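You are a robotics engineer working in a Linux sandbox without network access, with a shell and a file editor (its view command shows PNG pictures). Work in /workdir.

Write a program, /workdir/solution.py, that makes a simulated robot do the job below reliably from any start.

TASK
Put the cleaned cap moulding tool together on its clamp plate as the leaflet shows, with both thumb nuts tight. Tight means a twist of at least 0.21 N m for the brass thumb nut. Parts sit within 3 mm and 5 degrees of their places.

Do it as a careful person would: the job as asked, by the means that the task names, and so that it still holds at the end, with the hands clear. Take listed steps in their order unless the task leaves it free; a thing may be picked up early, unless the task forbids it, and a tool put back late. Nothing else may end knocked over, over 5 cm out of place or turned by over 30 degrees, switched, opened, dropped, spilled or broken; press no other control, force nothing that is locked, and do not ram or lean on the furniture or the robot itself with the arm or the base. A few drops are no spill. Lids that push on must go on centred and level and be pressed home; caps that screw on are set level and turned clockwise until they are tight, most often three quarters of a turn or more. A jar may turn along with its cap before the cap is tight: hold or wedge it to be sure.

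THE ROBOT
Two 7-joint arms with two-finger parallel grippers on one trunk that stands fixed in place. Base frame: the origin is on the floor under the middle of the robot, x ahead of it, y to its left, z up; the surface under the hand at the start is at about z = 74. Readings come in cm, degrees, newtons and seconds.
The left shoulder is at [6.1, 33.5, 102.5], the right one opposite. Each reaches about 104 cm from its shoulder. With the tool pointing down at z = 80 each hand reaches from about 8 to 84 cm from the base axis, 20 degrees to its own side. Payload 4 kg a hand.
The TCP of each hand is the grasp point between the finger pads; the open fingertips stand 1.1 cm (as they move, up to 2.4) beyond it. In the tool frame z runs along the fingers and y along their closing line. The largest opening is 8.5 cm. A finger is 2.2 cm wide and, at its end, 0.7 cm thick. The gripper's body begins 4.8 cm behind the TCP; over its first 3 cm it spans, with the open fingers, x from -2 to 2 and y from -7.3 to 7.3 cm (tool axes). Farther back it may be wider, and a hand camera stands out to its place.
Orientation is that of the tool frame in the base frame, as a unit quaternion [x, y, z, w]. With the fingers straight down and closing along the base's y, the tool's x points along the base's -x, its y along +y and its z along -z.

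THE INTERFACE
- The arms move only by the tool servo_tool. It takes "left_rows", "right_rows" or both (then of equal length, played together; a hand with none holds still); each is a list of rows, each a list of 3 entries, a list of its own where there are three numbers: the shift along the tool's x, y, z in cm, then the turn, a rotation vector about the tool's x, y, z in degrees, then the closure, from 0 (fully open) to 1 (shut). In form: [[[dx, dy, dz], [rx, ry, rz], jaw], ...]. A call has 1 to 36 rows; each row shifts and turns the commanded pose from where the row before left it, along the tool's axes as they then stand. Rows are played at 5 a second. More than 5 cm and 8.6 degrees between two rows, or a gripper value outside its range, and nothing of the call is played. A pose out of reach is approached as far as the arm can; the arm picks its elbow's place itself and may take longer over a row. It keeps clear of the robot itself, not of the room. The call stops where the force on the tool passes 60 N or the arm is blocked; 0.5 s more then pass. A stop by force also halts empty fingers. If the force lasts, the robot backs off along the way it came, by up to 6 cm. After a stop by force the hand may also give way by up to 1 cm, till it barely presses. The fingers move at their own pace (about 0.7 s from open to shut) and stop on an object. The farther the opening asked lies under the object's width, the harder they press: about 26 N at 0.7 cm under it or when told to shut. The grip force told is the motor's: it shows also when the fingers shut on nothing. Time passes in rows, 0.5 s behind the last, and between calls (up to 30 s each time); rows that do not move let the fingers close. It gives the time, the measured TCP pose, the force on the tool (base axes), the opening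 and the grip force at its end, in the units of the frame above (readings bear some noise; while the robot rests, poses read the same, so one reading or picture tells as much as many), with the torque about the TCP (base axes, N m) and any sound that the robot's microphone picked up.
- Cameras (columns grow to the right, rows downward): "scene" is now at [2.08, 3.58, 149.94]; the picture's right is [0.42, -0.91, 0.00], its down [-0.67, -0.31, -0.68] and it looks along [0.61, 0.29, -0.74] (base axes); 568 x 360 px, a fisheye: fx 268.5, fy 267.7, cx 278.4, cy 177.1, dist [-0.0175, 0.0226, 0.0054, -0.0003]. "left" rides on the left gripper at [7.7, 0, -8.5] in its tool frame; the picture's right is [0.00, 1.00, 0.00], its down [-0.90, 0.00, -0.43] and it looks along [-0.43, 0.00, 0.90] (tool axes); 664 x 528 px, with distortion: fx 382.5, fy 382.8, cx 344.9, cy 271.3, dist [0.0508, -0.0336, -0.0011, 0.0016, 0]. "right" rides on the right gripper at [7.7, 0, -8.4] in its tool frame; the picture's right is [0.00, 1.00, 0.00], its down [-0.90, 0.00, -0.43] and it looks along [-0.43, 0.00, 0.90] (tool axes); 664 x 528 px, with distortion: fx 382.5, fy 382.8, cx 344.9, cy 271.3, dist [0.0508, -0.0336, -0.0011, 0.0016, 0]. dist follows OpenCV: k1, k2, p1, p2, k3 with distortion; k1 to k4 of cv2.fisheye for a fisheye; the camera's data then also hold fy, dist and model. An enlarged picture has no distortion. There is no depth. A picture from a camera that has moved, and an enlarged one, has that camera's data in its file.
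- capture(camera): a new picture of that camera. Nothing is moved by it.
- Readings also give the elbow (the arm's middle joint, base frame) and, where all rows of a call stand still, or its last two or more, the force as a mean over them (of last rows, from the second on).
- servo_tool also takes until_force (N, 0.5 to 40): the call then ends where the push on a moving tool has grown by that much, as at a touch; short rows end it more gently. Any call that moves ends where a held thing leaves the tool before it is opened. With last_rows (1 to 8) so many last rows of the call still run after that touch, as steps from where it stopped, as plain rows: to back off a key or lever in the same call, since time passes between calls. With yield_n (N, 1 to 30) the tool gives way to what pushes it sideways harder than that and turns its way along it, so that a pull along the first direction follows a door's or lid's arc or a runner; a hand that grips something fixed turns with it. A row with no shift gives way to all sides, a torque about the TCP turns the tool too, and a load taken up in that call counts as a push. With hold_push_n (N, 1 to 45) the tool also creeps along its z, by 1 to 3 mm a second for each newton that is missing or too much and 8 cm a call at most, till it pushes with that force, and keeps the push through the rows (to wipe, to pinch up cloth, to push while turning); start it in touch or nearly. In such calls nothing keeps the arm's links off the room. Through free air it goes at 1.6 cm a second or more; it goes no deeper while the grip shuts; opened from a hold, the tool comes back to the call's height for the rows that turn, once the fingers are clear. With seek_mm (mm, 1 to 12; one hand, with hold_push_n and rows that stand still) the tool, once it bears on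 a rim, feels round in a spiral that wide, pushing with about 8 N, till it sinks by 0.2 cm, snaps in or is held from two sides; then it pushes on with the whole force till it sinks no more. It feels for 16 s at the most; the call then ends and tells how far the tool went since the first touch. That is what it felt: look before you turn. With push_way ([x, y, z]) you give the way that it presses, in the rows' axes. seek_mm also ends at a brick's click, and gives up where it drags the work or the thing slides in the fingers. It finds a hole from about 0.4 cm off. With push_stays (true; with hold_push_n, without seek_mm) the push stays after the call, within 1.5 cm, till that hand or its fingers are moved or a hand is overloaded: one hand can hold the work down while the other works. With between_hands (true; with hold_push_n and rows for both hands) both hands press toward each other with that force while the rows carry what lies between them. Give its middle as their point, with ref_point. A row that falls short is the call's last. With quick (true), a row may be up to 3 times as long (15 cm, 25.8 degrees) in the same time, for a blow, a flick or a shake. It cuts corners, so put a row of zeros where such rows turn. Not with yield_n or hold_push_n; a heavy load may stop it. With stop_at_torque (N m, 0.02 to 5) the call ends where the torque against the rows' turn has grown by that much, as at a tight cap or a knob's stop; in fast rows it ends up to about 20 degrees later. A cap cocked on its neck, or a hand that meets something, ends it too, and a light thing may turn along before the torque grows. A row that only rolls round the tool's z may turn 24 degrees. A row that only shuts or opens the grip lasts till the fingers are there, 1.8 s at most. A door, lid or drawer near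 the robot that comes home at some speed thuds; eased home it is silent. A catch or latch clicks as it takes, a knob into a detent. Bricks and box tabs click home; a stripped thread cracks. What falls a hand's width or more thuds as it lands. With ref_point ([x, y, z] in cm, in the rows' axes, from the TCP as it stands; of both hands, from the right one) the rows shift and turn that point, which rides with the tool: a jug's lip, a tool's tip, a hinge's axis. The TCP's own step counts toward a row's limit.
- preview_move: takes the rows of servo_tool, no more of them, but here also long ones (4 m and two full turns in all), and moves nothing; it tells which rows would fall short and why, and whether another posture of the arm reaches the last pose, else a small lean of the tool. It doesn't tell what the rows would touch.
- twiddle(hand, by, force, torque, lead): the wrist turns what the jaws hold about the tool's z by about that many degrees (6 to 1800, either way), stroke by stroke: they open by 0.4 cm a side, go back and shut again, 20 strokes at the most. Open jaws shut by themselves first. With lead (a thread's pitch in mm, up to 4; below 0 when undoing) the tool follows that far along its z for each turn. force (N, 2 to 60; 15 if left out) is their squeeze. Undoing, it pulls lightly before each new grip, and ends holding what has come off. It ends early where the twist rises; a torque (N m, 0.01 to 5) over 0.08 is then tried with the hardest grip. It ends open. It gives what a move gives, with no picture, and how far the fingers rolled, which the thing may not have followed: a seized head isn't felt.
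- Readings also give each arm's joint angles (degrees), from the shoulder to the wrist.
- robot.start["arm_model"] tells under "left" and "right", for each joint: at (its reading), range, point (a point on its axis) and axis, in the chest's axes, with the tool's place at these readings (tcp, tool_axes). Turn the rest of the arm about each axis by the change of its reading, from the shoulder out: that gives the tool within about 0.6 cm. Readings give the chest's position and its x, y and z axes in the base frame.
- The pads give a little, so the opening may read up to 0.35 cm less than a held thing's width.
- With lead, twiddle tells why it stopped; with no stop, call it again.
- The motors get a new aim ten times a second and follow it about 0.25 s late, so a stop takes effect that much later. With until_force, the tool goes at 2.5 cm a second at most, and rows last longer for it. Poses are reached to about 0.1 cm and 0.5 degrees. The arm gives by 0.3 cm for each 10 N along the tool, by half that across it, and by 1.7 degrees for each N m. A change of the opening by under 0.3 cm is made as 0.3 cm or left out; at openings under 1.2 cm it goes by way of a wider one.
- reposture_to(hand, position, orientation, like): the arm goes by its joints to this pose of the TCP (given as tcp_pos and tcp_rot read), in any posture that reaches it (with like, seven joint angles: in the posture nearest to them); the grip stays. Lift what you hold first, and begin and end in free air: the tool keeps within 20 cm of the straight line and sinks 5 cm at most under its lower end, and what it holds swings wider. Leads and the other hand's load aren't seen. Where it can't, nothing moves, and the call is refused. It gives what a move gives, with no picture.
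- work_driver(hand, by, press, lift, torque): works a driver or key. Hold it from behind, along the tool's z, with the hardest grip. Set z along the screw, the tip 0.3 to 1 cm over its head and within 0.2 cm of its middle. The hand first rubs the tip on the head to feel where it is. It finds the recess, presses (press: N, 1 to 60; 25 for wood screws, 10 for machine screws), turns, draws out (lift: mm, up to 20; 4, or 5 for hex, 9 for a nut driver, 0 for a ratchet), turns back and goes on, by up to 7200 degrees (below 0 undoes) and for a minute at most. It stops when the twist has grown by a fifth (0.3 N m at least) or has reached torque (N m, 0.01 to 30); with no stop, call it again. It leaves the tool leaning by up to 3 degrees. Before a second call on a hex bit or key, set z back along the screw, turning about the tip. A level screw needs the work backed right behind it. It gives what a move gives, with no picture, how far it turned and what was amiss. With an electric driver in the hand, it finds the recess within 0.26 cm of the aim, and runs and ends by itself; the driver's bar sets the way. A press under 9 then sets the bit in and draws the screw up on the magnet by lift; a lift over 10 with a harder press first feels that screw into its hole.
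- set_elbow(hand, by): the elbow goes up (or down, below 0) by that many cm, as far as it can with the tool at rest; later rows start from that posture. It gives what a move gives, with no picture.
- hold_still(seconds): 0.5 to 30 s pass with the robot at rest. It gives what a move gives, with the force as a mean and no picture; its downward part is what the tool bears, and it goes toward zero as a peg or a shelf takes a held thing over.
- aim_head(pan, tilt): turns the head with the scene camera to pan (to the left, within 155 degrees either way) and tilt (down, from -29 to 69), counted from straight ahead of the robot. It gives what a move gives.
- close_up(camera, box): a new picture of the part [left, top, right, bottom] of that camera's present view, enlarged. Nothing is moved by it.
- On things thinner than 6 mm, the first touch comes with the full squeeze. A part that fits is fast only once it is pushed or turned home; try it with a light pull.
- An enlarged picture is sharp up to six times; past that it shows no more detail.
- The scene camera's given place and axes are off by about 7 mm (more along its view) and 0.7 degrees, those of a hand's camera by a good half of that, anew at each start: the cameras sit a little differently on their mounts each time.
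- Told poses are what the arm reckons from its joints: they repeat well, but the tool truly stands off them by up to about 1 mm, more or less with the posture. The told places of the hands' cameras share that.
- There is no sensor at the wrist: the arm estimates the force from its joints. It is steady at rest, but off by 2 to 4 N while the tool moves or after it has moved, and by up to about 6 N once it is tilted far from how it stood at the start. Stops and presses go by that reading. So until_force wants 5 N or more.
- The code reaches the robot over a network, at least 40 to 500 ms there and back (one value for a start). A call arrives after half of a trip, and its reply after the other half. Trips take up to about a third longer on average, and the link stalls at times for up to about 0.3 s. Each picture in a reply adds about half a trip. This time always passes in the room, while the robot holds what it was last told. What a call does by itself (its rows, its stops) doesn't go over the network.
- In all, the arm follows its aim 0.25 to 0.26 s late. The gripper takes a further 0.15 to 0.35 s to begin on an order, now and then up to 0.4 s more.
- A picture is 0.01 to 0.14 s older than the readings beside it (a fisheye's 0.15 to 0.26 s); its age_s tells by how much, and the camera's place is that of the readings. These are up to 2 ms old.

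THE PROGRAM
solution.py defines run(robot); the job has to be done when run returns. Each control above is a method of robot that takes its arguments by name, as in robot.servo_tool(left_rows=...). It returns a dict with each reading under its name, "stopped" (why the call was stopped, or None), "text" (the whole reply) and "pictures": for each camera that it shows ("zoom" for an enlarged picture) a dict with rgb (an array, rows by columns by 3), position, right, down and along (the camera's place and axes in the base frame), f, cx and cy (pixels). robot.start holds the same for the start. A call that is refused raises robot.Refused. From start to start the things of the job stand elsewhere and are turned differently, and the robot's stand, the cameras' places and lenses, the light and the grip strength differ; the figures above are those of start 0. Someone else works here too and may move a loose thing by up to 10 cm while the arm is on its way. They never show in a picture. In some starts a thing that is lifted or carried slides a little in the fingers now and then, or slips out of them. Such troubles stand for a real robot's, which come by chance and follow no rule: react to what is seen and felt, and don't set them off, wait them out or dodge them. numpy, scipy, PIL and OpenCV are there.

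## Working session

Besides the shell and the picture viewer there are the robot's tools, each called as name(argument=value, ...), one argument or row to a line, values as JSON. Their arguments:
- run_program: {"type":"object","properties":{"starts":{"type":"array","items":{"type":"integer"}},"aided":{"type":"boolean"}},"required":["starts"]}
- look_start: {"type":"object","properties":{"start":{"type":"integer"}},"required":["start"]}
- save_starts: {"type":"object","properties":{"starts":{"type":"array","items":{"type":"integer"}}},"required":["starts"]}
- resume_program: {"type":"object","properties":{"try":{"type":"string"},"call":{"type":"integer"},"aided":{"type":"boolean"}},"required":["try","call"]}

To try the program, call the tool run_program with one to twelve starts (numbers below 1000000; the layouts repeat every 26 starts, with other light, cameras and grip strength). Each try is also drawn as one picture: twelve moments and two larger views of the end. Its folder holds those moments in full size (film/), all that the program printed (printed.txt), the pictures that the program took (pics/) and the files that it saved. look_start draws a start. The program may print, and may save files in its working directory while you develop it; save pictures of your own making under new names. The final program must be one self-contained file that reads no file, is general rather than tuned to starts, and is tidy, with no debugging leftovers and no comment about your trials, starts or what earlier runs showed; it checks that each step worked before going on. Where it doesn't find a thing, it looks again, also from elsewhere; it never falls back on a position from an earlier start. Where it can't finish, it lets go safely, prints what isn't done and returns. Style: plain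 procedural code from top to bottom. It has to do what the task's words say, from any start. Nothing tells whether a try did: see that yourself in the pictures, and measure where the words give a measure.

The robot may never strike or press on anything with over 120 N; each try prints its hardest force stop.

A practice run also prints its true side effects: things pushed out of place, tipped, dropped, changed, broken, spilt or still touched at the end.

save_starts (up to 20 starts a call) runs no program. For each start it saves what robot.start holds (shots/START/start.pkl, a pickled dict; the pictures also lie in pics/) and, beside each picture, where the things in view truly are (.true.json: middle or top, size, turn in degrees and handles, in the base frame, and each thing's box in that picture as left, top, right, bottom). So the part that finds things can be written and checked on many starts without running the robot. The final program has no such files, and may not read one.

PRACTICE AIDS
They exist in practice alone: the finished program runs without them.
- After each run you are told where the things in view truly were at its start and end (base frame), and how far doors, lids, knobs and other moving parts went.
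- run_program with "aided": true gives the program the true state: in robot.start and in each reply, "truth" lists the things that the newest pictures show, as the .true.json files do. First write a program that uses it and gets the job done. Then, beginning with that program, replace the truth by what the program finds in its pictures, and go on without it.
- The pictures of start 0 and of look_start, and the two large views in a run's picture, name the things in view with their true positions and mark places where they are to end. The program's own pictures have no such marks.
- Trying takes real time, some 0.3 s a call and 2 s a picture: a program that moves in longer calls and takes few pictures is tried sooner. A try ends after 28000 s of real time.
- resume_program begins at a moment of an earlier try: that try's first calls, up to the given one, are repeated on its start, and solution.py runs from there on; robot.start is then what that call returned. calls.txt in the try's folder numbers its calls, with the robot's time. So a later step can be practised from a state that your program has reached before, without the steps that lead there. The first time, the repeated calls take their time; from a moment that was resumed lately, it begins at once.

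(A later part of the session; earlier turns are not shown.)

```bash
cd /workdir; cat src/b_vision.py src/c_survey.py
```

```text
# ----------------------------------------------------------------- pictures


def told_pose(picture):
    axes = np.array([picture["right"], picture["down"], picture["along"]]).T
    return pose(picture["position"], Rotation.from_matrix(axes).as_rotvec(degrees=True))


def make_view(picture, hand, tool, gap):
    """Undistort a picture of a hand's camera and prepare its edges."""
    rgb, f = picture["rgb"], picture["f"]
    centre = np.array([picture["cx"], picture["cy"]])
    if "dist" in picture:
        lens = np.array([[f, 0, centre[0]], [0, picture["fy"], centre[1]], [0, 0, 1]])
        ideal = np.array([[f, 0, centre[0]], [0, f, centre[1]], [0, 0, 1]])
        maps = cv2.initUndistortRectifyMap(lens, np.array(picture["dist"], float), None, ideal,
                                           rgb.shape[1::-1], cv2.CV_32FC1)
        rgb = cv2.remap(rgb, *maps, cv2.INTER_LINEAR, borderMode=cv2.BORDER_REPLICATE)
    return with_edges(Record(hand=hand, tool=tool, gap=gap, told=told_pose(picture)), rgb, f, centre)


def shrunk(view, point):
    """A small copy of a view, for a rough search around that point."""
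    factor = min(1, 25 / scale_at(view, point))
    rgb = cv2.resize(view.rgb, None, fx=factor, fy=factor, interpolation=cv2.INTER_AREA)
    return with_edges(view, rgb, view.f * factor, (view.centre + 0.5) * factor - 0.5)


def with_edges(view, rgb, f, centre):
    soft = cv2.GaussianBlur(np.sqrt(rgb.astype(np.float32) / 255), (0, 0), 0.9)
    dx, dy = (cv2.Sobel(soft, cv2.CV_32F, *order, scale=0.125) for order in ((1, 0), (0, 1)))
    power = (dx * dx + dy * dy).sum(2)
    faint = 3 * np.sqrt(np.median(power[:300:3, ::3])) + 0.002
    # Edge directions as doubled angles, so that dark-to-light and light-to-dark agree.
    field = np.dstack([(dx * dx - dy * dy).sum(2), 2 * (dx * dy).sum(2)])
    field /= (power + faint ** 2)[..., None]
    return Record(hand=view.hand, tool=view.tool, gap=view.gap, told=view.told, f=f, centre=centre,
                  rgb=rgb, soft=soft, field=field.astype(np.float32), faint=faint, labels=None)


def camera_of(view):
    return view.told @ view.hand.mount


def project(view, points):
    local = carry(inverse(camera_of(view)), points)
    return view.centre + view.f * local[..., :2] / np.maximum(local[..., 2:], 0.5)


def scale_at(view, point):
    """Pixels for each cm at that point."""
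    return view.f / np.linalg.norm(point - camera_of(view)[:3, 3])


def in_frame(view, pixels, margin=4):
    return np.all((pixels > margin) & (pixels < np.array(view.rgb.shape[1::-1]) - 1 - margin), -1)


def sample(image, pixels):
    pixels = pixels.astype(np.float32)
    return cv2.remap(image, pixels[..., 0], pixels[..., 1], cv2.INTER_LINEAR)


def tints_of(rgb):
    red, green, blue = np.moveaxis(np.log(rgb.astype(np.float32) + 6), -1, 0)
    return np.stack([red - green, blue - green, green], -1)


def mat_tint(views):
    """The colour of the green mat in these views, which serves as the white balance."""
    tints = np.vstack([tints_of(view.rgb[:300:4, ::4]).reshape(-1, 3) for view in views])
    return np.median(tints[(tints[:, 0] < -0.04) & (tints[:, 1] < 0.04) & (tints[:, 2] > 4)], 0)


def labels_of(view):
    """The nearest tint for each pixel; the hand's own fingers count as unseen."""
    if view.labels is None:
        tints = tints_of(view.soft ** 2 * 255) - view.hand.white
        weights = np.float32([1, 1, 0.15])
        errors = [(((tints - np.float32(tint)) * weights) ** 2).sum(2) for tint in TINTS.values()]
        view.labels = np.argmin(errors, axis=0).astype(np.uint8)
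        for block in hand_blocks(view.gap)[:8] + [(-2, 2, -7.5, 7.5, -6, -4.3)]:
            spans = [(a - 0.2, b + 0.2) for a, b in zip(block[::2], block[1::2])]
            corners = np.stack(np.meshgrid(*spans), -1).reshape(-1, 3)
            pixels = project(view, carry(view.tool, corners)).astype(np.int32)
            cv2.fillConvexPoly(view.labels, cv2.convexHull(pixels), UNSEEN)
    return view.labels


def label_at(view, points):
    pixels = project(view, points)
    inside = in_frame(view, pixels)
    x, y = np.where(inside[..., None], np.round(pixels), 0).astype(int).T
    return np.where(inside, labels_of(view)[y, x].T, UNSEEN)


# ------------------------------------------------- fitting models to pictures


def seen_edges(view, items, blockers):
    """The edge points and tangents of the things, less those that are hidden in this view."""
    eye = camera_of(view)[:3, 3]
    scale = scale_at(view, middle(items[0]))
    spacing = max(0.1, 4 / scale, items[0].shape.radius / 30)
    points, tangents = joined([edges(item, eye, spacing, item.shape.bevel * scale > 4)
                               for item in items])
    keep = in_frame(view, project(view, points))
    points, tangents = points[keep], tangents[keep]
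    if not len(points):
        return points, tangents
    rays = eye - points
    rays /= np.linalg.norm(rays, axis=1)[:, None]
    steps = np.geomspace(0.06, 12, 40)
    probes = (points[:, None] + rays[:, None] * steps[:, None]).reshape(-1, 3)
    hidden = (distances(items + blockers, probes, 0.1) < -0.012).reshape(len(points), -1).any(1)
    return points[~hidden], tangents[~hidden]


def normals_of(view, points, tangents):
    pixels = project(view, points)
    along = project(view, points + 0.01 * tangents) - pixels
    along /= np.linalg.norm(along, axis=1)[:, None] + 1e-9
    return pixels, along[:, ::-1] * (-1, 1)


def pixel_slopes(view, points):
    """How the pixel of each point changes as the point moves: points by 2 by 3."""
    camera = camera_of(view)
    local = carry(inverse(camera), points)
    across = camera[:3, :2].T[None] - (local[:, :2] / local[:, 2:])[..., None] * camera[:3, 2]
    return across * (view.f / local[:, 2])[:, None, None]


def edge_scores(view, points, tangents, shifts):
    """For each shift of the points, the sum of their agreement with the picture's edges."""
    pixels, normals = normals_of(view, points, tangents)
    doubled = np.c_[normals[:, 0] ** 2 - normals[:, 1] ** 2, 2 * normals[:, 0] * normals[:, 1]]
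    tried = pixels + (shifts @ pixel_slopes(view, points).reshape(-1, 3).T).reshape(len(shifts), -1, 2)
    return sample(view.field, tried).reshape(len(shifts), -1) @ doubled.astype(np.float32).ravel()


def edge_offsets(view, points, tangents, reach):
    """For each point, the offset in pixels to the picture's nearest clear edge across it.

    Also gives how that offset changes as the point moves, and whether an edge was found.
    """
    pixels, normals = normals_of(view, points, tangents)
    steps = np.arange(-reach - 2, reach + 3)
    across = pixels[:, None] + normals[:, None] * steps[:, None]
    along = (normals[:, ::-1] * (1, -1))[:, None]
    profile = sum(sample(view.soft, across + step * along) for step in (-1.2, 0, 1.2)) / 3
    slope = np.linalg.norm(profile[:, 2:] - profile[:, :-2], axis=2) / 2
    before, here, after = slope[:, :-2], slope[:, 1:-1], slope[:, 2:]
    nearness = np.exp(-2 * (steps[2:-2] / reach) ** 2)
    merit = np.where((here >= before) & (here > after), here / (here + 2 * view.faint) * nearness, 0)
    best = np.arange(len(points)), merit.argmax(1)
    bend = np.minimum(before[best] - 2 * here[best] + after[best], -1e-6)
    offsets = steps[2:-2][best[1]] + 0.5 * (before[best] - after[best]) / bend
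    found = (merit[best] > 0) & (here[best] > 0.7 * view.faint) & in_frame(view, pixels, reach + 3)
    slopes = np.einsum("ni,nij->nj", normals, pixel_slopes(view, points))
    return np.where(found, offsets, 0), slopes, found


def edge_terms(view, points, tangents, reach):
    """Offsets and slopes of edge_offsets, weighted for a robust least-squares step."""
    offsets, slopes, found = edge_offsets(view, points, tangents, reach)
    noise = 0.3 + 0.006 * scale_at(view, points.mean(0))
    weights = found / (1 + (offsets / max(noise, reach / 4)) ** 2) * min(1, 40 / len(points))
    weights = np.sqrt(weights) / noise
    return offsets * weights, slopes * weights[:, None]


def twist_slopes(slopes, points, centre):
    """Slopes for a shift and for a turn in degrees about the centre."""
    return np.c_[slopes, np.radians(np.cross(points - centre, slopes))]


def twist(values, centre):
    return pose(centre + values[:3], values[3:]) @ pose(-centre)


def quality(views, curves, change):
    """The mean agreement of the curves, moved by that change, with the pictures' edges."""
    total = sum(edge_scores(view, carry(change, points), tangents @ change[:3, :3].T, np.zeros((1, 3)))[0]
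                for view, (points, tangents) in zip(views, curves) if len(points))
    return float(total / (10 + sum(len(points) for points, _ in curves)))


def blockers_in(view, blockers):
    return list(blockers) + finger_things(view.tool, view.gap)


def refine(views, items, slack, blockers=(), reach=0.1, frame=None):
    """Fit a rigid group of things to the pictures' edges; gives its change of pose and the quality.

    The slack is how far it may plausibly move: along and about x, y and z of the frame.
    """
    centre, values = middle(items[0]), np.zeros(6)
    axes = np.eye(6) if frame is None else np.kron(np.eye(2), frame[:3, :3])
    stiffness = axes @ np.diag(1 / np.array(slack, float) ** 2) @ axes.T
    curves = [seen_edges(view, items, blockers_in(view, blockers)) for view in views]
    for narrowing in (1, 1, 0.7, 0.5, 0.4, 0.3, 0.3):
        change = twist(values, centre)
        matrix, vector = stiffness.copy(), -stiffness @ values
        for view, (points, tangents) in zip(views, curves):
            if len(points) > 5:
                points = carry(change, points)
                pixels = max(2, round(reach * narrowing * scale_at(view, centre)))
                offsets, slopes = edge_terms(view, points, tangents @ change[:3, :3].T, pixels)
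                slopes = twist_slopes(slopes, points, centre + values[:3])
                matrix += slopes.T @ slopes
                vector += slopes.T @ offsets
        values += np.linalg.solve(matrix, vector)
    change = twist(values, centre)
    return change, quality(views, curves, change)


def grid(spans, step):
    """Shifts on a grid that reaches so far along x, y and z."""
    axes = [np.arange(-int(span / step), int(span / step) + 1) * step for span in spans]
    return np.stack(np.meshgrid(*axes), -1).reshape(-1, 3)


def best_shift(views, items, shifts, blockers=()):
    """The shift at which the things agree best with the pictures, and that agreement."""
    scores, count = np.zeros(len(shifts)), 10
    for view in views:
        points, tangents = seen_edges(view, items, list(blockers))
        if view.labels is not None and len(points):
            keep = label_at(view, points) != UNSEEN
            points, tangents = points[keep], tangents[keep]
        if len(points):
            stride = 1 + len(points) // 300
            scores += stride * edge_scores(view, points[::stride], tangents[::stride], shifts)
            count += len(points)
    return shifts[scores.argmax()], scores.max() / count


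# --------------------------------------------------- finding things on the bench

MAP_CORNER, MAP_CELL, MAP_SIZE = np.array([28.0, -68.0]), 0.25, (280, 544)
SURE, LIKELY = 0.58, 0.3  # merit of a match
SPACER = 0.8  # the plates wait on spacers of this height
LEAFLET_LEAN = 24


def map_point(cell):
    return MAP_CORNER + MAP_CELL * np.asarray(cell)


def tint_map(views, tint, level, known=()):
    """From above, on a plane at that level: the share of the views that show the tint there.

    What the known things cover of that tint is left out.
    """
    shown, seen = np.zeros((2, *MAP_SIZE[::-1]), np.float32)
    corners = np.float32([(0, 0), (40, 0), (40, 40), (0, 40)])
    outlines = [hull(item) for item in known
                if item.name == "leaflet" or tint in (item.shape.tint, "shade")]
    for view in views:
        labels = labels_of(view).copy()
        for points in outlines:
            points = points[carry(inverse(camera_of(view)), points)[:, 2] > 4]
            if len(points) > 2:
                polygon = cv2.convexHull(project(view, points).astype(np.int32))
                cv2.fillConvexPoly(labels, polygon, UNSEEN)
                cv2.polylines(labels, [polygon], True, UNSEEN, 7)
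        square = np.float32(corners + (camera_of(view)[:2, 3] - MAP_CORNER) / MAP_CELL - 20)
        pixels = np.float32(project(view, np.c_[map_point(square), np.full(4, level)]))
        labels = cv2.warpPerspective(labels, cv2.getPerspectiveTransform(square, pixels), MAP_SIZE,
                                     flags=cv2.INTER_NEAREST | cv2.WARP_INVERSE_MAP, borderValue=UNSEEN)
        shown += labels == LABEL[tint]
        seen += labels != UNSEEN
    return shown / (seen + 0.7)


def patches(views, shape, level, count, known):
    """The places and headings where a patch of the shape's colour and size stands out most."""
    share = tint_map(views, shape.tint, level, known)
    half = shape.half if shape.size else np.full(2, 0.85 * shape.tiers[-1][0])
    inner = np.maximum(2 * np.round(half / MAP_CELL - 0.5) + 1, 3).astype(int)
    outer = inner + 6
    side = int(np.hypot(*MAP_SIZE))
    best, heading = np.full(share.shape, -1, np.float32), np.zeros(share.shape)
    for angle in np.arange(0, 180, min(5, 40 / half.max())) if shape.size else [0]:
        turn = cv2.getRotationMatrix2D(tuple(np.array(MAP_SIZE) / 2), float(angle), 1)
        turn[:, 2] += (side - np.array(MAP_SIZE)) // 2
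        turned = cv2.warpAffine(share, turn, (side, side))
        within, around = (cv2.boxFilter(turned, -1, tuple(size.tolist()), normalize=False)
                          for size in (inner, outer))
        merit = within / inner.prod() - 0.7 * (around - within) / (outer.prod() - inner.prod())
        merit = cv2.warpAffine(merit, turn, MAP_SIZE, flags=cv2.INTER_LINEAR | cv2.WARP_INVERSE_MAP)
        heading[merit > best] = angle
        best = np.maximum(best, merit)
    found = []
    while len(found) < count and best.max() > 0.08:
        row, column = np.unravel_index(best.argmax(), best.shape)
        found.append(pose((*map_point((column, row)), level), (0, 0, heading[row, column])))
        cv2.circle(best, (int(column), int(row)), int(max(6, half.max() / MAP_CELL)), -1, -1)
    return found


def views_of(views, item, count=4):
    """The views that show most of a thing, nearest first."""
    points = hull(item)
    shares = [np.mean(label_at(view, points) != UNSEEN) for view in views]
    ranked = sorted(zip(shares, views), key=lambda both: -both[0] * scale_at(both[1], middle(item)))
    return [view for share, view in ranked[:count] if share > 0.4]


def tint_share(views, item):
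    """How much of the thing's top shows its own colour. A holder's top is the mat's colour."""
    shape = item.shape
    points = grid((*shape.half, shape.height / 2), min(shape.half.min() / 5, 0.3))
    points = carry(item.at, points + UP * shape.height / 2)
    points = points[distance(item, points) < -0.03]
    points = points[points[:, 2] > points[:, 2].max() - 0.35]
    labels = np.concatenate([label_at(view, points) for view in views])
    own = [LABEL[shape.tint]] + [LABEL["mat"]] * (shape.tint == "shade")
    return np.isin(labels, own).sum() / (1 + np.sum(labels != UNSEEN))


def levels_under(job, place, shape):
    """The heights of the surfaces that a part at this place may rest on."""
    levels = [job.table]
    for item in [job.mat] + job.assembly + [part for part in job.loose if part.shape.size]:
        local = np.abs(carry(inverse(item.at), place)[:2]) - item.shape.half
        if item.shape.size and local.max() < shape.half.min() + 0.5:
            if item is job.mat and local.max() < -shape.radius - 0.5:
                levels = []
            levels.append(item.at[2, 3] + item.shape.height)
    return levels + ([job.table + 1.2 + SPACER] if shape.half[0] > 5 else [])


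def stances(shape, upright):
    """The orientations in which to look for a part: the upright ones, or all the others."""
    if shape.size and upright:
        step = 12 / shape.half.max()
        return [spin(angle) for angle in np.arange(-2, 2.1) * step / 2]
    if shape.size:
        tips = [(180, 0, 0)] if shape.half[0] > 5 else [(90, 0, 0), (0, 90, 0)]
        return [spin(angle) @ pose(turn=tip) for tip in tips for angle in range(0, 180, 4)]
    if upright:
        return [np.eye(4)] + ([] if shape.two_way else [pose(turn=(180, 0, 0))])
    leans = (18, 35, 50, 68, 88) + (() if shape.two_way else (104, 130))
    return [spin(angle) @ pose(turn=(0, lean, 0)) for lean in leans for angle in range(0, 360, 15)]


def holders_of(job, item):
    """The holder that a part stands in, as a list of one or none."""
    return [holder for holder in job.around if holder.shape.tint == "shade"
            and np.linalg.norm(holder.at[:3, 3] - item.at[:3, 3]) < 0.7]


def match(job, views, name, patch, upright):
    """The best pose for that part at a patch, with its merit, or None."""
    shape, tried = SHAPES[name], []
    centred = pose(-UP * shape.height / 2)
    views = views_of(views, thing(name, patch @ pose(-UP * shape.height)))
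    if not views:
        return None
    span = 1.0 if upright else 0.8 + shape.radius / 3
    shifts = grid((span, span, 0.15 if upright else 0), 0.12)
    for level in levels_under(job, patch[:3, 3], shape):
        for stance in stances(shape, upright):
            item = thing(name, patch @ stance @ centred)
            item.at = resting(item, level)
            shift, score = best_shift(views, [item] + holders_of(job, item), shifts)
            tried.append((score, thing(name, shifted(item.at, shift))))
    best = None
    for _, item in sorted(tried, key=lambda both: -both[0])[:2 if upright else 6]:
        lean = 0.002 if upright or shape.size else 6
        for _ in range(1 if upright else 2):
            change, score = refine(views, [item] + holders_of(job, item),
                                   (0.3, 0.3, 0.1, lean, lean, 3), reach=0.25)
            item.at = change @ item.at
        item.score, item.share = score, tint_share(views, item)
        item.merit = score * min(1, 0.3 + 1.4 * item.share) * (1.1 if upright else 1)
        if best is None or item.merit > best.merit:
            best = item
    return best


def find(job, views, name, count, others):
    """Up to so many parts of that name, clear of the other things, the surest first."""
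    shape, found = SHAPES[name], []
    level = job.table + 1.1 + shape.height * (0.5 if shape.tint == "shade" else 0.9)
    candidates = [pose((*holder.at[:2, 3], level)) for holder in job.around
                  if (name, holder.name) == ("ejector pin", "pin holder")]
    candidates += [patch for patch in patches(views, shape, level, 3 * count + 8, others)
                   if cv2.pointPolygonTest(job.bench, patch[:2, 3].tolist(), False) > 0]
    for upright in (True, False) if shape.grip else (True,):
        tries = 20 if upright else count + 2
        for patch in candidates:
            sure = [item for item in found if item.merit > SURE]
            spot = carry(patch, [(0, 0, -0.3), (0, 0, -shape.height / 2)])
            if len(sure) < count and tries and distances(others + sure, spot, 1).max() > 0.35:
                tries -= 1
                item = match(job, views, name, patch, upright)
                if item and item.merit > LIKELY and distances(others, hull(item), 1).min() > -0.25:
                    found = [other for other in found if other.merit > item.merit or apart(item, other)]
                    found += [item] * all(apart(item, other) for other in found)
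    return sorted(found, key=lambda item: -item.merit)[:count]


def apart(item, other):
    return np.linalg.norm(middle(item) - middle(other)) > 1.5


def find_bench(views, table):
    """The outline of the table top, as far as it was seen."""
    plain = sum(tint_map(views, tint, table) for tint in ("mat", "wood")) > 0.5
    plain = cv2.morphologyEx(plain.astype(np.uint8), cv2.MORPH_OPEN, np.ones((7, 7)))
    return cv2.convexHull(np.float32(map_point(np.argwhere(plain)[:, ::-1])))


def find_mat(views, table):
    green = tint_map(views, "mat", table + 1.2) + tint_map(views, "shade", table + 1.2) > 0.5
    green = cv2.morphologyEx(green.astype(np.uint8), cv2.MORPH_OPEN, np.ones((3, 3)))
    count, parts, sizes, _ = cv2.connectedComponentsWithStats(green)
    cells = np.argwhere(np.isin(parts, [n for n in range(1, count) if sizes[n, 4] > 400]))
    centre, (a, b), angle = cv2.minAreaRect(np.float32(cells[:, ::-1]))
    return thing("mat", pose((*map_point(centre), table), (0, 0, angle if a > b else angle + 90)))


def find_leaflet(job, views):
    """The leaflet, from the white strip where it stands behind the mat, as a list of one or none."""
    back = job.mat.at @ spin(0 if job.mat.at[0, 1] > 0 else 180)
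    cells = np.moveaxis(np.mgrid[:MAP_SIZE[1], :MAP_SIZE[0]][::-1], 0, -1)
    x, y = np.moveaxis((map_point(cells) - back[:2, 3]) @ back[:2, :2], -1, 0)
    behind = np.abs(y - job.mat.shape.half[1] - 6.5) < 6
    white = behind & (tint_map(views, "steel", job.table) > 0.45)
    white = cv2.morphologyEx(white.astype(np.uint8), cv2.MORPH_CLOSE, np.ones((5, 5)))
    count, parts, sizes, _ = cv2.connectedComponentsWithStats(white)
    merits = [sizes[n, 4] * (abs(x[parts == n].mean()) < 25) for n in range(1, count)]
    if max(merits, default=0) < 500:
        return []
    sheet = parts == 1 + np.argmax(merits)
    foot = np.percentile(y[sheet], 1.5)
    ends = np.percentile(x[sheet & (y < foot + 1.5)], (1, 99))
    return [thing("leaflet", back @ pose((ends.mean(), foot, 0), (-LEAFLET_LEAN, 0, 0)))]


def find_cloth(job, views):
    """Large blue heaps beside the mat, covered by stepped mounds."""
    blue = (tint_map(views, "blue", job.table + 2) > 0.5).astype(np.uint8)
    depth = cv2.distanceTransform(cv2.morphologyEx(blue, cv2.MORPH_CLOSE, np.ones((3, 3))),
                                  cv2.DIST_L2, 5) * MAP_CELL
    mounds = []
    while len(mounds) < 14 and depth.max() > 2:
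        row, column = np.unravel_index(depth.argmax(), depth.shape)
        radius, place = float(depth[row, column]), (*map_point((column, row)), job.table)
        cv2.circle(depth, (int(column), int(row)), int(0.7 * radius / MAP_CELL), 0, -1)
        if distance(job.mat, np.array([place]))[0] > 1:
            tiers = [(radius - inset, 0, top) for inset, top in ((0.3, 2), (1.5, 4.5), (4, 7), (7, 9.5))
                     if radius > inset + 0.4]
            mounds.append(thing("cloth", pose(place), solid("blue", tiers=tiers)))
    return mounds


def align_on_fingers(hand, views):
    """Shift a hand camera's mount so that the fingertips appear where they are."""
    for span, step in ((0.9, 0.075), (0.2, 0.025)):
        shifts, scores = grid((span, span, span), step), 0
        for view in views:
            points, tangents = fingertip_edges(view.gap)
            axes = view.tool[:3, :3]
            scores += edge_scores(view, carry(view.tool, points), tangents @ axes.T, shifts @ axes.T)
        seen = views[0].tool[:3, :3] @ shifts[np.argmax(scores)]
        hand.mount = hand.mount @ pose(-seen @ camera_of(views[0])[:3, :3])


def calibrate(hands, views, landmarks):
    """Solve together for both cameras' mounts and for the places of the landmarks."""
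    size = 6 * (len(hands) + len(landmarks))
    slack = [0.5] * 6 * len(hands) + [2, 2, 2, 0.005, 0.005, 3] * len(landmarks)
    for reach in (8, 7, 6, 5, 4, 3, 3, 2, 2):
        matrix, vector = np.diag(1 / np.array(slack) ** 2), np.zeros(size)
        for view in views:
            points, tangents = fingertip_edges(view.gap)
            curves = [(None, carry(view.tool, points), tangents @ view.tool[:3, :3].T)]
            curves += [(number, *seen_edges(view, [item], blockers_in(view, [])))
                       for number, item in enumerate(landmarks, len(hands))]
            camera, own = camera_of(view), 6 * hands.index(view.hand)
            for number, points, tangents in curves:
                if len(points) < 30:
                    continue
                offsets, slopes = edge_terms(view, points, tangents, reach)
                rows = np.zeros((len(points), size))
                in_base = -twist_slopes(slopes, points, camera[:3, 3])
                rows[:, own:own + 6] = in_base @ np.kron(np.eye(2), camera[:3, :3])
                if number:
                    centre = middle(landmarks[number - len(hands)])
                    rows[:, 6 * number:6 * number + 6] = twist_slopes(slopes, points, centre)
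                matrix += rows.T @ rows
                vector += rows.T @ offsets
        steps = np.linalg.solve(matrix, vector).reshape(-1, 6)
        for hand, step in zip(hands, steps):
            hand.mount = hand.mount @ pose(step[:3], step[3:])
        for item, step in zip(landmarks, steps[len(hands):]):
            item.at = twist(step, middle(item)) @ item.at
```

```bash
cd /workdir; cat src/d_motion.py src/e_plan.py
```

```text
# ------------------------------------------------------------------- moving

DOWN = pose(turn=(0, 180, 0))
SHOULDER, UPPER_ARM, FOREARM, WRIST = np.array([6.07, 33.5, 0]), 42.08, 31.43, 30.95
FULL_GAP = 8.5
HEADROOM = 1.4  # kept between what travels and what stands on the bench


class Trouble(Exception):
    """A step did not go as planned."""


def hand_pose(position, angles):
    """The tool's pose for a yaw, tilt and roll. A positive tilt raises the camera's side."""
    turn = Rotation.from_euler("ZYX", angles, degrees=True)
    return pose(position, turn.as_rotvec(degrees=True)) @ DOWN


def coordinates(hand, tool):
    """Position, yaw, tilt and roll of the tool, the yaw counted within the wrist's range."""
    yaw, tilt, roll = Rotation.from_matrix((tool @ DOWN)[:3, :3]).as_euler("ZYX", degrees=True)
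    x, y, _ = carry(tool, -WRIST * UP) - hand.shoulder
    heading = np.degrees(np.arctan2(y, x))
    return np.r_[tool[:3, 3], heading + hand.side * (hand.side * (yaw - heading) % 360), tilt, roll]


def strain(hand, tool):
    """How near the arm comes to its limits with the tool here: 0 at ease, 1 at a limit."""
    arm = carry(tool, -WRIST * UP) - hand.shoulder
    reach = np.linalg.norm(arm)
    if not 25 < reach < UPPER_ARM + FOREARM:
        return 9.0
    way = arm / reach
    along = (UPPER_ARM ** 2 - FOREARM ** 2 + reach ** 2) / (2 * reach)
    up = (UP - way * way[2]) / np.hypot(*way[:2])
    elbow = along * way + np.sqrt(UPPER_ARM ** 2 - along ** 2) * up
    x, y, z = (arm - elbow) / FOREARM @ tool[:3, :3]
    bend, roll = np.degrees([np.arctan2(np.hypot(x, y), z), abs(np.arctan2(y, x))])
    return max(0, (reach - 67) / 6, (42 - reach) / 10, (roll - 115) / 45,
               (bend - 95) / 18, (45 - bend) / 27)


def read(job, reply):
    """Take over the readings of a reply, and give the reason if its call was stopped."""
    for hand in job.hands:
        turn = Rotation.from_quat(reply[hand.name + "_tcp_rot"]).as_rotvec(degrees=True)
        hand.tool = pose(reply[hand.name + "_tcp_pos"], turn)
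        hand.gap = reply[hand.name + "_finger_gap"]
        hand.force = np.array(reply[hand.name + "_ft_force"])
        hand.elbow = np.array(reply[hand.name + "_elbow"])
        if hand.held:
            hand.held.at = hand.tool @ hand.hold
    return reply["stopped"]


def play(job, hand, poses, **options):
    """Take the tool through these poses; gives the reason if it was stopped on the way."""
    steps = [inverse(a) @ b for a, b in zip([hand.tool] + poses, poses)]
    rows = [[step[:3, 3].tolist(), turn_of(step).tolist(), hand.jaw] for step in steps]
    for first in range(0, len(rows), 36):
        options[hand.name + "_rows"] = rows[first:first + 36]
        stopped = read(job, job.robot.servo_tool(**options))
        if hand.held and hand.gap < hand.width - 0.6:
            lost, hand.held = hand.held, None
            job.last_seen = middle(lost)
            raise Trouble(f"the {lost.name} slipped out of the fingers")
        if stopped:
            return stopped
    return None


def between(start, end, step):
    """Coordinates from just after the start to the end, no farther apart than one row may go."""
    way = end - start
    count = int(max(np.linalg.norm(way[:3]) / step, np.abs(way[3:]).sum() / 8) + 1)
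    return [start + way * number / count for number in range(1, count + 1)]


def poses_of(path):
    return [hand_pose(point[:3], point[3:]) for point in path]


def glide(job, hand, goal, step, **options):
    """Move the tool straight to the goal, so many cm a row."""
    path = between(coordinates(hand, hand.tool), coordinates(hand, goal), step)
    return play(job, hand, poses_of(path), **options)


def set_gap(job, hand, gap):
    hand.jaw = float(np.clip(1 - gap / FULL_GAP, 0, 1))
    play(job, hand, [hand.tool])


def standing(job):
    """Everything that the hands must keep clear of."""
    table = thing("table", pose((60, 0, job.table - 4)), solid("wood", (120, 240, 4)))
    return [table, job.mat or table] + job.assembly + job.loose + job.around


def body(item):
    """Points spread over a thing, also across its faces."""
    inner = grid((*item.shape.half, 0), 0.8)
    faces = carry(item.at, np.vstack([inner + UP * 0.05, inner + UP * (item.shape.height - 0.05)]))
    return np.vstack([hull(item), faces[distance(item, faces) < 0]])


def headroom(points, things):
    """How far the points must be raised to pass over the things."""
    lift = 0.0
    while (short := HEADROOM - distances(things, points + UP * lift, HEADROOM).min()) > 0.05:
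        lift += max(short, 0.5)
    return lift


def route(job, hand, corners):
    """A path over the bench by way of these corners, no higher than it has to be."""
    points, things = hand_points(hand.gap)[::2], standing(job)
    if hand.held:
        points = np.vstack([points, body(thing(hand.held.name, hand.hold))])
    step = 3.0 if hand.held else 4.0
    track = [corners[0]]
    for corner in corners[1:]:
        track += between(track[-1], corner, step)
    track = np.array(track)
    needed = track[:, 2] + [headroom(carry(tool, points), things) for tool in poses_of(track)]
    ridge = np.minimum(np.maximum.accumulate(needed), np.maximum.accumulate(needed[::-1])[::-1])
    ridge = np.maximum(ridge, np.r_[ridge[1:], 0].clip(np.r_[0, ridge[:-1]]))
    track[:, 2] = ridge
    path = between(corners[0], track[0], 1.0) + [track[0]]
    for point in track[1:]:
        path += between(path[-1], point, 4.8)
    return poses_of(path + between(path[-1], np.r_[track[-1, :2], needed[-1], track[-1, 3:]], 1.5))


def hover(job, hand, goal):
    """Bring the tool to the goal, or to as little above it as keeps everything clear."""
    for _ in range(3):
        start, end = coordinates(hand, hand.tool), coordinates(hand, goal)
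        nearer = (start + end) / 2
        nearer[:2] = (2 * nearer[:2] + (40, 25 * hand.side)) / 3
        path = route(job, hand, [start, end])
        if max(strain(hand, tool) for tool in path) > 1.1:
            path = min(path, route(job, hand, [start, nearer, end]),
                       key=lambda path: sum(max(strain(hand, tool) - 1, 0) for tool in path))
        stopped = play(job, hand, path)
        if not stopped:
            return
    raise Trouble(f"the {hand.name} arm was stopped: {stopped}")


def take_turn(job, hand):
    """Park the other hand at its own side of the bench, so that this one can work."""
    for other in job.hands:
        if other is not hand and not other.parked:
            park(job, other)
    hand.parked = False


def park(job, hand):
    hover(job, hand, hand_pose((45, 45 * hand.side, job.table + 26), (90 * hand.side, 0, 0)))
    hand.parked = True


def look(job, hand, points=None):
    """A view from the hand's camera, enlarged around these points if they fill little of it."""
    size, box = np.array(hand.lens["rgb"].shape[1::-1]), None
    if points is not None:
        local = carry(inverse(hand.tool @ hand.eye @ hand.mount), points)
        pixels = (hand.lens["cx"], hand.lens["cy"]) + hand.lens["f"] * local[:, :2] / local[:, 2:]
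        half = size / 2 * max(np.max((np.ptp(pixels, axis=0) + 40) / size), 1 / 5)
        centre = np.clip((pixels.min(0) + pixels.max(0)) / 2, half + 1, size - half - 1)
        if half[0] < 0.36 * size[0]:
            box = np.r_[centre - half, centre + half].astype(int).tolist()
    if box:
        picture = job.robot.close_up(camera=hand.name, box=box)["pictures"]["zoom"]
    else:
        picture = job.robot.capture(camera=hand.name)["pictures"][hand.name]
    return make_view(picture, hand, hand.tool, hand.gap)


# ----------------------------------------------------------- choosing a grip

SPARE = 1.0  # the fingers come and go this much wider than the part
TILTS = (-40, 55)  # of the tool about the closing line, within which the hand clears the bench


def grips(item):
    """Ways to hold a part, the best first: the tool's pose in its frame, the width and a cost."""
    shape, found = item.shape, []
    foot, top = shape.grip
    deepest = min(top - foot - 0.17, 2.2)
    sides = [(0, 2 * shape.half[1]), (90, 2 * shape.half[0])]
    if shape.tiers:
        sides = [(0, 2 * next(r for r, low, high in shape.tiers if low < top - 0.1 < high))]
    for (quarter, width), tilt, share in product(sides, range(-170, 181, 10), (1, 0.75, 0.5)):
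        if width + SPARE > FULL_GAP or share * deepest < 0.6 or abs(tilt) == 90:
            continue
        # The leading corner of the pads goes on the part's axis, so far into the band.
        turned = hand_pose((0, 0, 0), (quarter, tilt, 0))
        from_top = np.sign(-turned[2, 2])
        inward = -from_top * turned[2, :3]
        centre = np.array([np.clip(inward[0], -0.6, 0.6), 0, tip_depth(width) - PAD_CORNER])
        lead = (np.array([np.copysign(PAD_HALF, inward[0]), 0, tip_depth(width)]) - centre) @ inward
        level = (top if from_top > 0 else foot) - from_top * (share * deepest - lead)
        slant = min(abs(tilt), 180 - abs(tilt))
        found.append(Record(at=pose(UP * level) @ turned @ pose(-centre), width=width, tilt=tilt,
                            cost=(slant / 25) ** 2 + 2.5 * (1 - share)))
    return sorted(found, key=lambda grip: grip.cost)


def spins(item):
    """The turns about its own axis that leave a part looking the same."""
    return [spin(angle) for angle in range(0, 360, 180 if item.shape.size else 15)]


def best_place(hand, grip, places, rise, things, limit):
    """Among these poses of a part, the one where the hand has most ease and room, with its cost.

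    The hand must also reach so much higher. Gives no pose if all cost more than the limit.
    """
    options, best = [], None
    for place, cost in places:
        tool = place @ grip.at
        tilt, roll = np.degrees(np.arcsin(np.clip(tool[2, :2], -1, 1)))
        if tool[2, 2] < 0 and TILTS[0] - 1 < tilt < TILTS[1] + 1 and abs(roll) < 20:
            worst = max(strain(hand, tool), strain(hand, shifted(tool, UP * rise)))
            away = np.linalg.norm(turn_of(inverse(tool) @ hand_pose((0, 0, 0), (90 * hand.side, 0, 0))))
            if worst < 1:
                options.append((cost + 2 * worst ** 2 + (roll / 5) ** 2 + away / 400, place))
    points = np.vstack([hand_points(grip.width + SPARE), hand_points(grip.width, 4)])
    for cost, place in sorted(options, key=lambda both: both[0]):
        if cost >= limit:
            break
        there = carry(place @ grip.at, points)
        if distances(things, there, 0.1).min() > 0.07:
            beside = distances(things, there + UP * 0.7, 0.8).min()
            cost += 5 * (0.8 - beside) ** 2
            if beside > 0.15 and cost < limit:
                best, limit = place, cost
    return best, limit


def plan(job, item, goals, rise, limit, upright_hand=False):
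    """The cheapest way to take a part to one of the goals (pose and cost), or None."""
    best, things = None, [other for other in standing(job) if other is not item]
    sources = [(item.at @ turn, 0) for turn in spins(item)]
    for grip in grips(item):
        if grip.cost >= limit or (upright_hand and grip.tilt):
            continue
        if distance(thing(item.name, inverse(grip.at)), hand_points(grip.width + 0.1)).min() < 0:
            continue
        for hand in job.hands:
            room = limit - grip.cost - 0.2 * hand.parked
            source, taking = best_place(hand, grip, sources, 5, things, room)
            if source is not None:
                goal, putting = best_place(hand, grip, goals, rise, things, room - taking)
                if goal is not None:
                    limit -= room - taking - putting
                    best = Record(hand=hand, grip=grip, goal=goal, cost=limit,
                                  source=inverse(item.at) @ source, frame=job.assembly[0].at)
    return best


def free_spots(job, item):
    """Level places with room for the part and the fingers, those handiest for both hands first."""
    things, spots = [other for other in standing(job)[2:] if other is not item], []
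    frame = job.assembly[0].at
    outline = body(thing(item.name, np.eye(4)))
    for shift in grid((24, 24, 0), 2.0):
        place = shifted(frame, shift)
        edge = distance(job.mat, np.array([[*place[:2, 3], job.table + 0.6]]))[0]
        corners = np.abs(carry(inverse(job.mat.at) @ place, outline))[:, :2] - job.mat.shape.half
        inside = cv2.pointPolygonTest(job.bench, place[:2, 3].tolist(), True)
        if corners.max() < -2.5 or (corners.max(1).min() > 3.5 and inside > 7):
            place[2, 3] = job.table + job.mat.shape.height * (edge < 0)
            room = distances(things, carry(place, outline), 5).min()
            if room > 2.5:
                spots.append((np.hypot(place[0, 3] - 48, place[1, 3] / 2) - 3 * room, place))
    return [place for _, place in sorted(spots, key=lambda both: both[0])]


def plan_relay(job, item):
    """A way to set a part down in a handier place or the right way up, or None.

    A part that stands on its head is laid on its side first.
    """
    shape = item.shape
    tipping = np.degrees(np.arctan2(shape.tiers[0][0] if shape.tiers else 0, shape.height / 2))
    leans = [90] if lean_of(item.at) > 120 else [lean for lean in (0, 10, 20) if lean <= 0.4 * tipping]
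    spots = [spot for spot in free_spots(job, item)
             if lean_of(item.at) > 10 or np.linalg.norm(spot[:2, 3] - item.at[:2, 3]) > 5]
    for spot in spots[:60:6]:
        goals = []
        for lean in sorted({*leans, *np.negative(leans)}):
            tipped = thing(item.name, pose(turn=(0, lean, 0)) @ pose(-UP * shape.height / 2))
            goals += [(spot @ turn @ resting(tipped, 0), (lean % 90 and abs(lean)) / 12)
                      for turn in spins(item)]
        move = plan(job, item, goals, 4, 16)
        if move:
            return move
    return None
```

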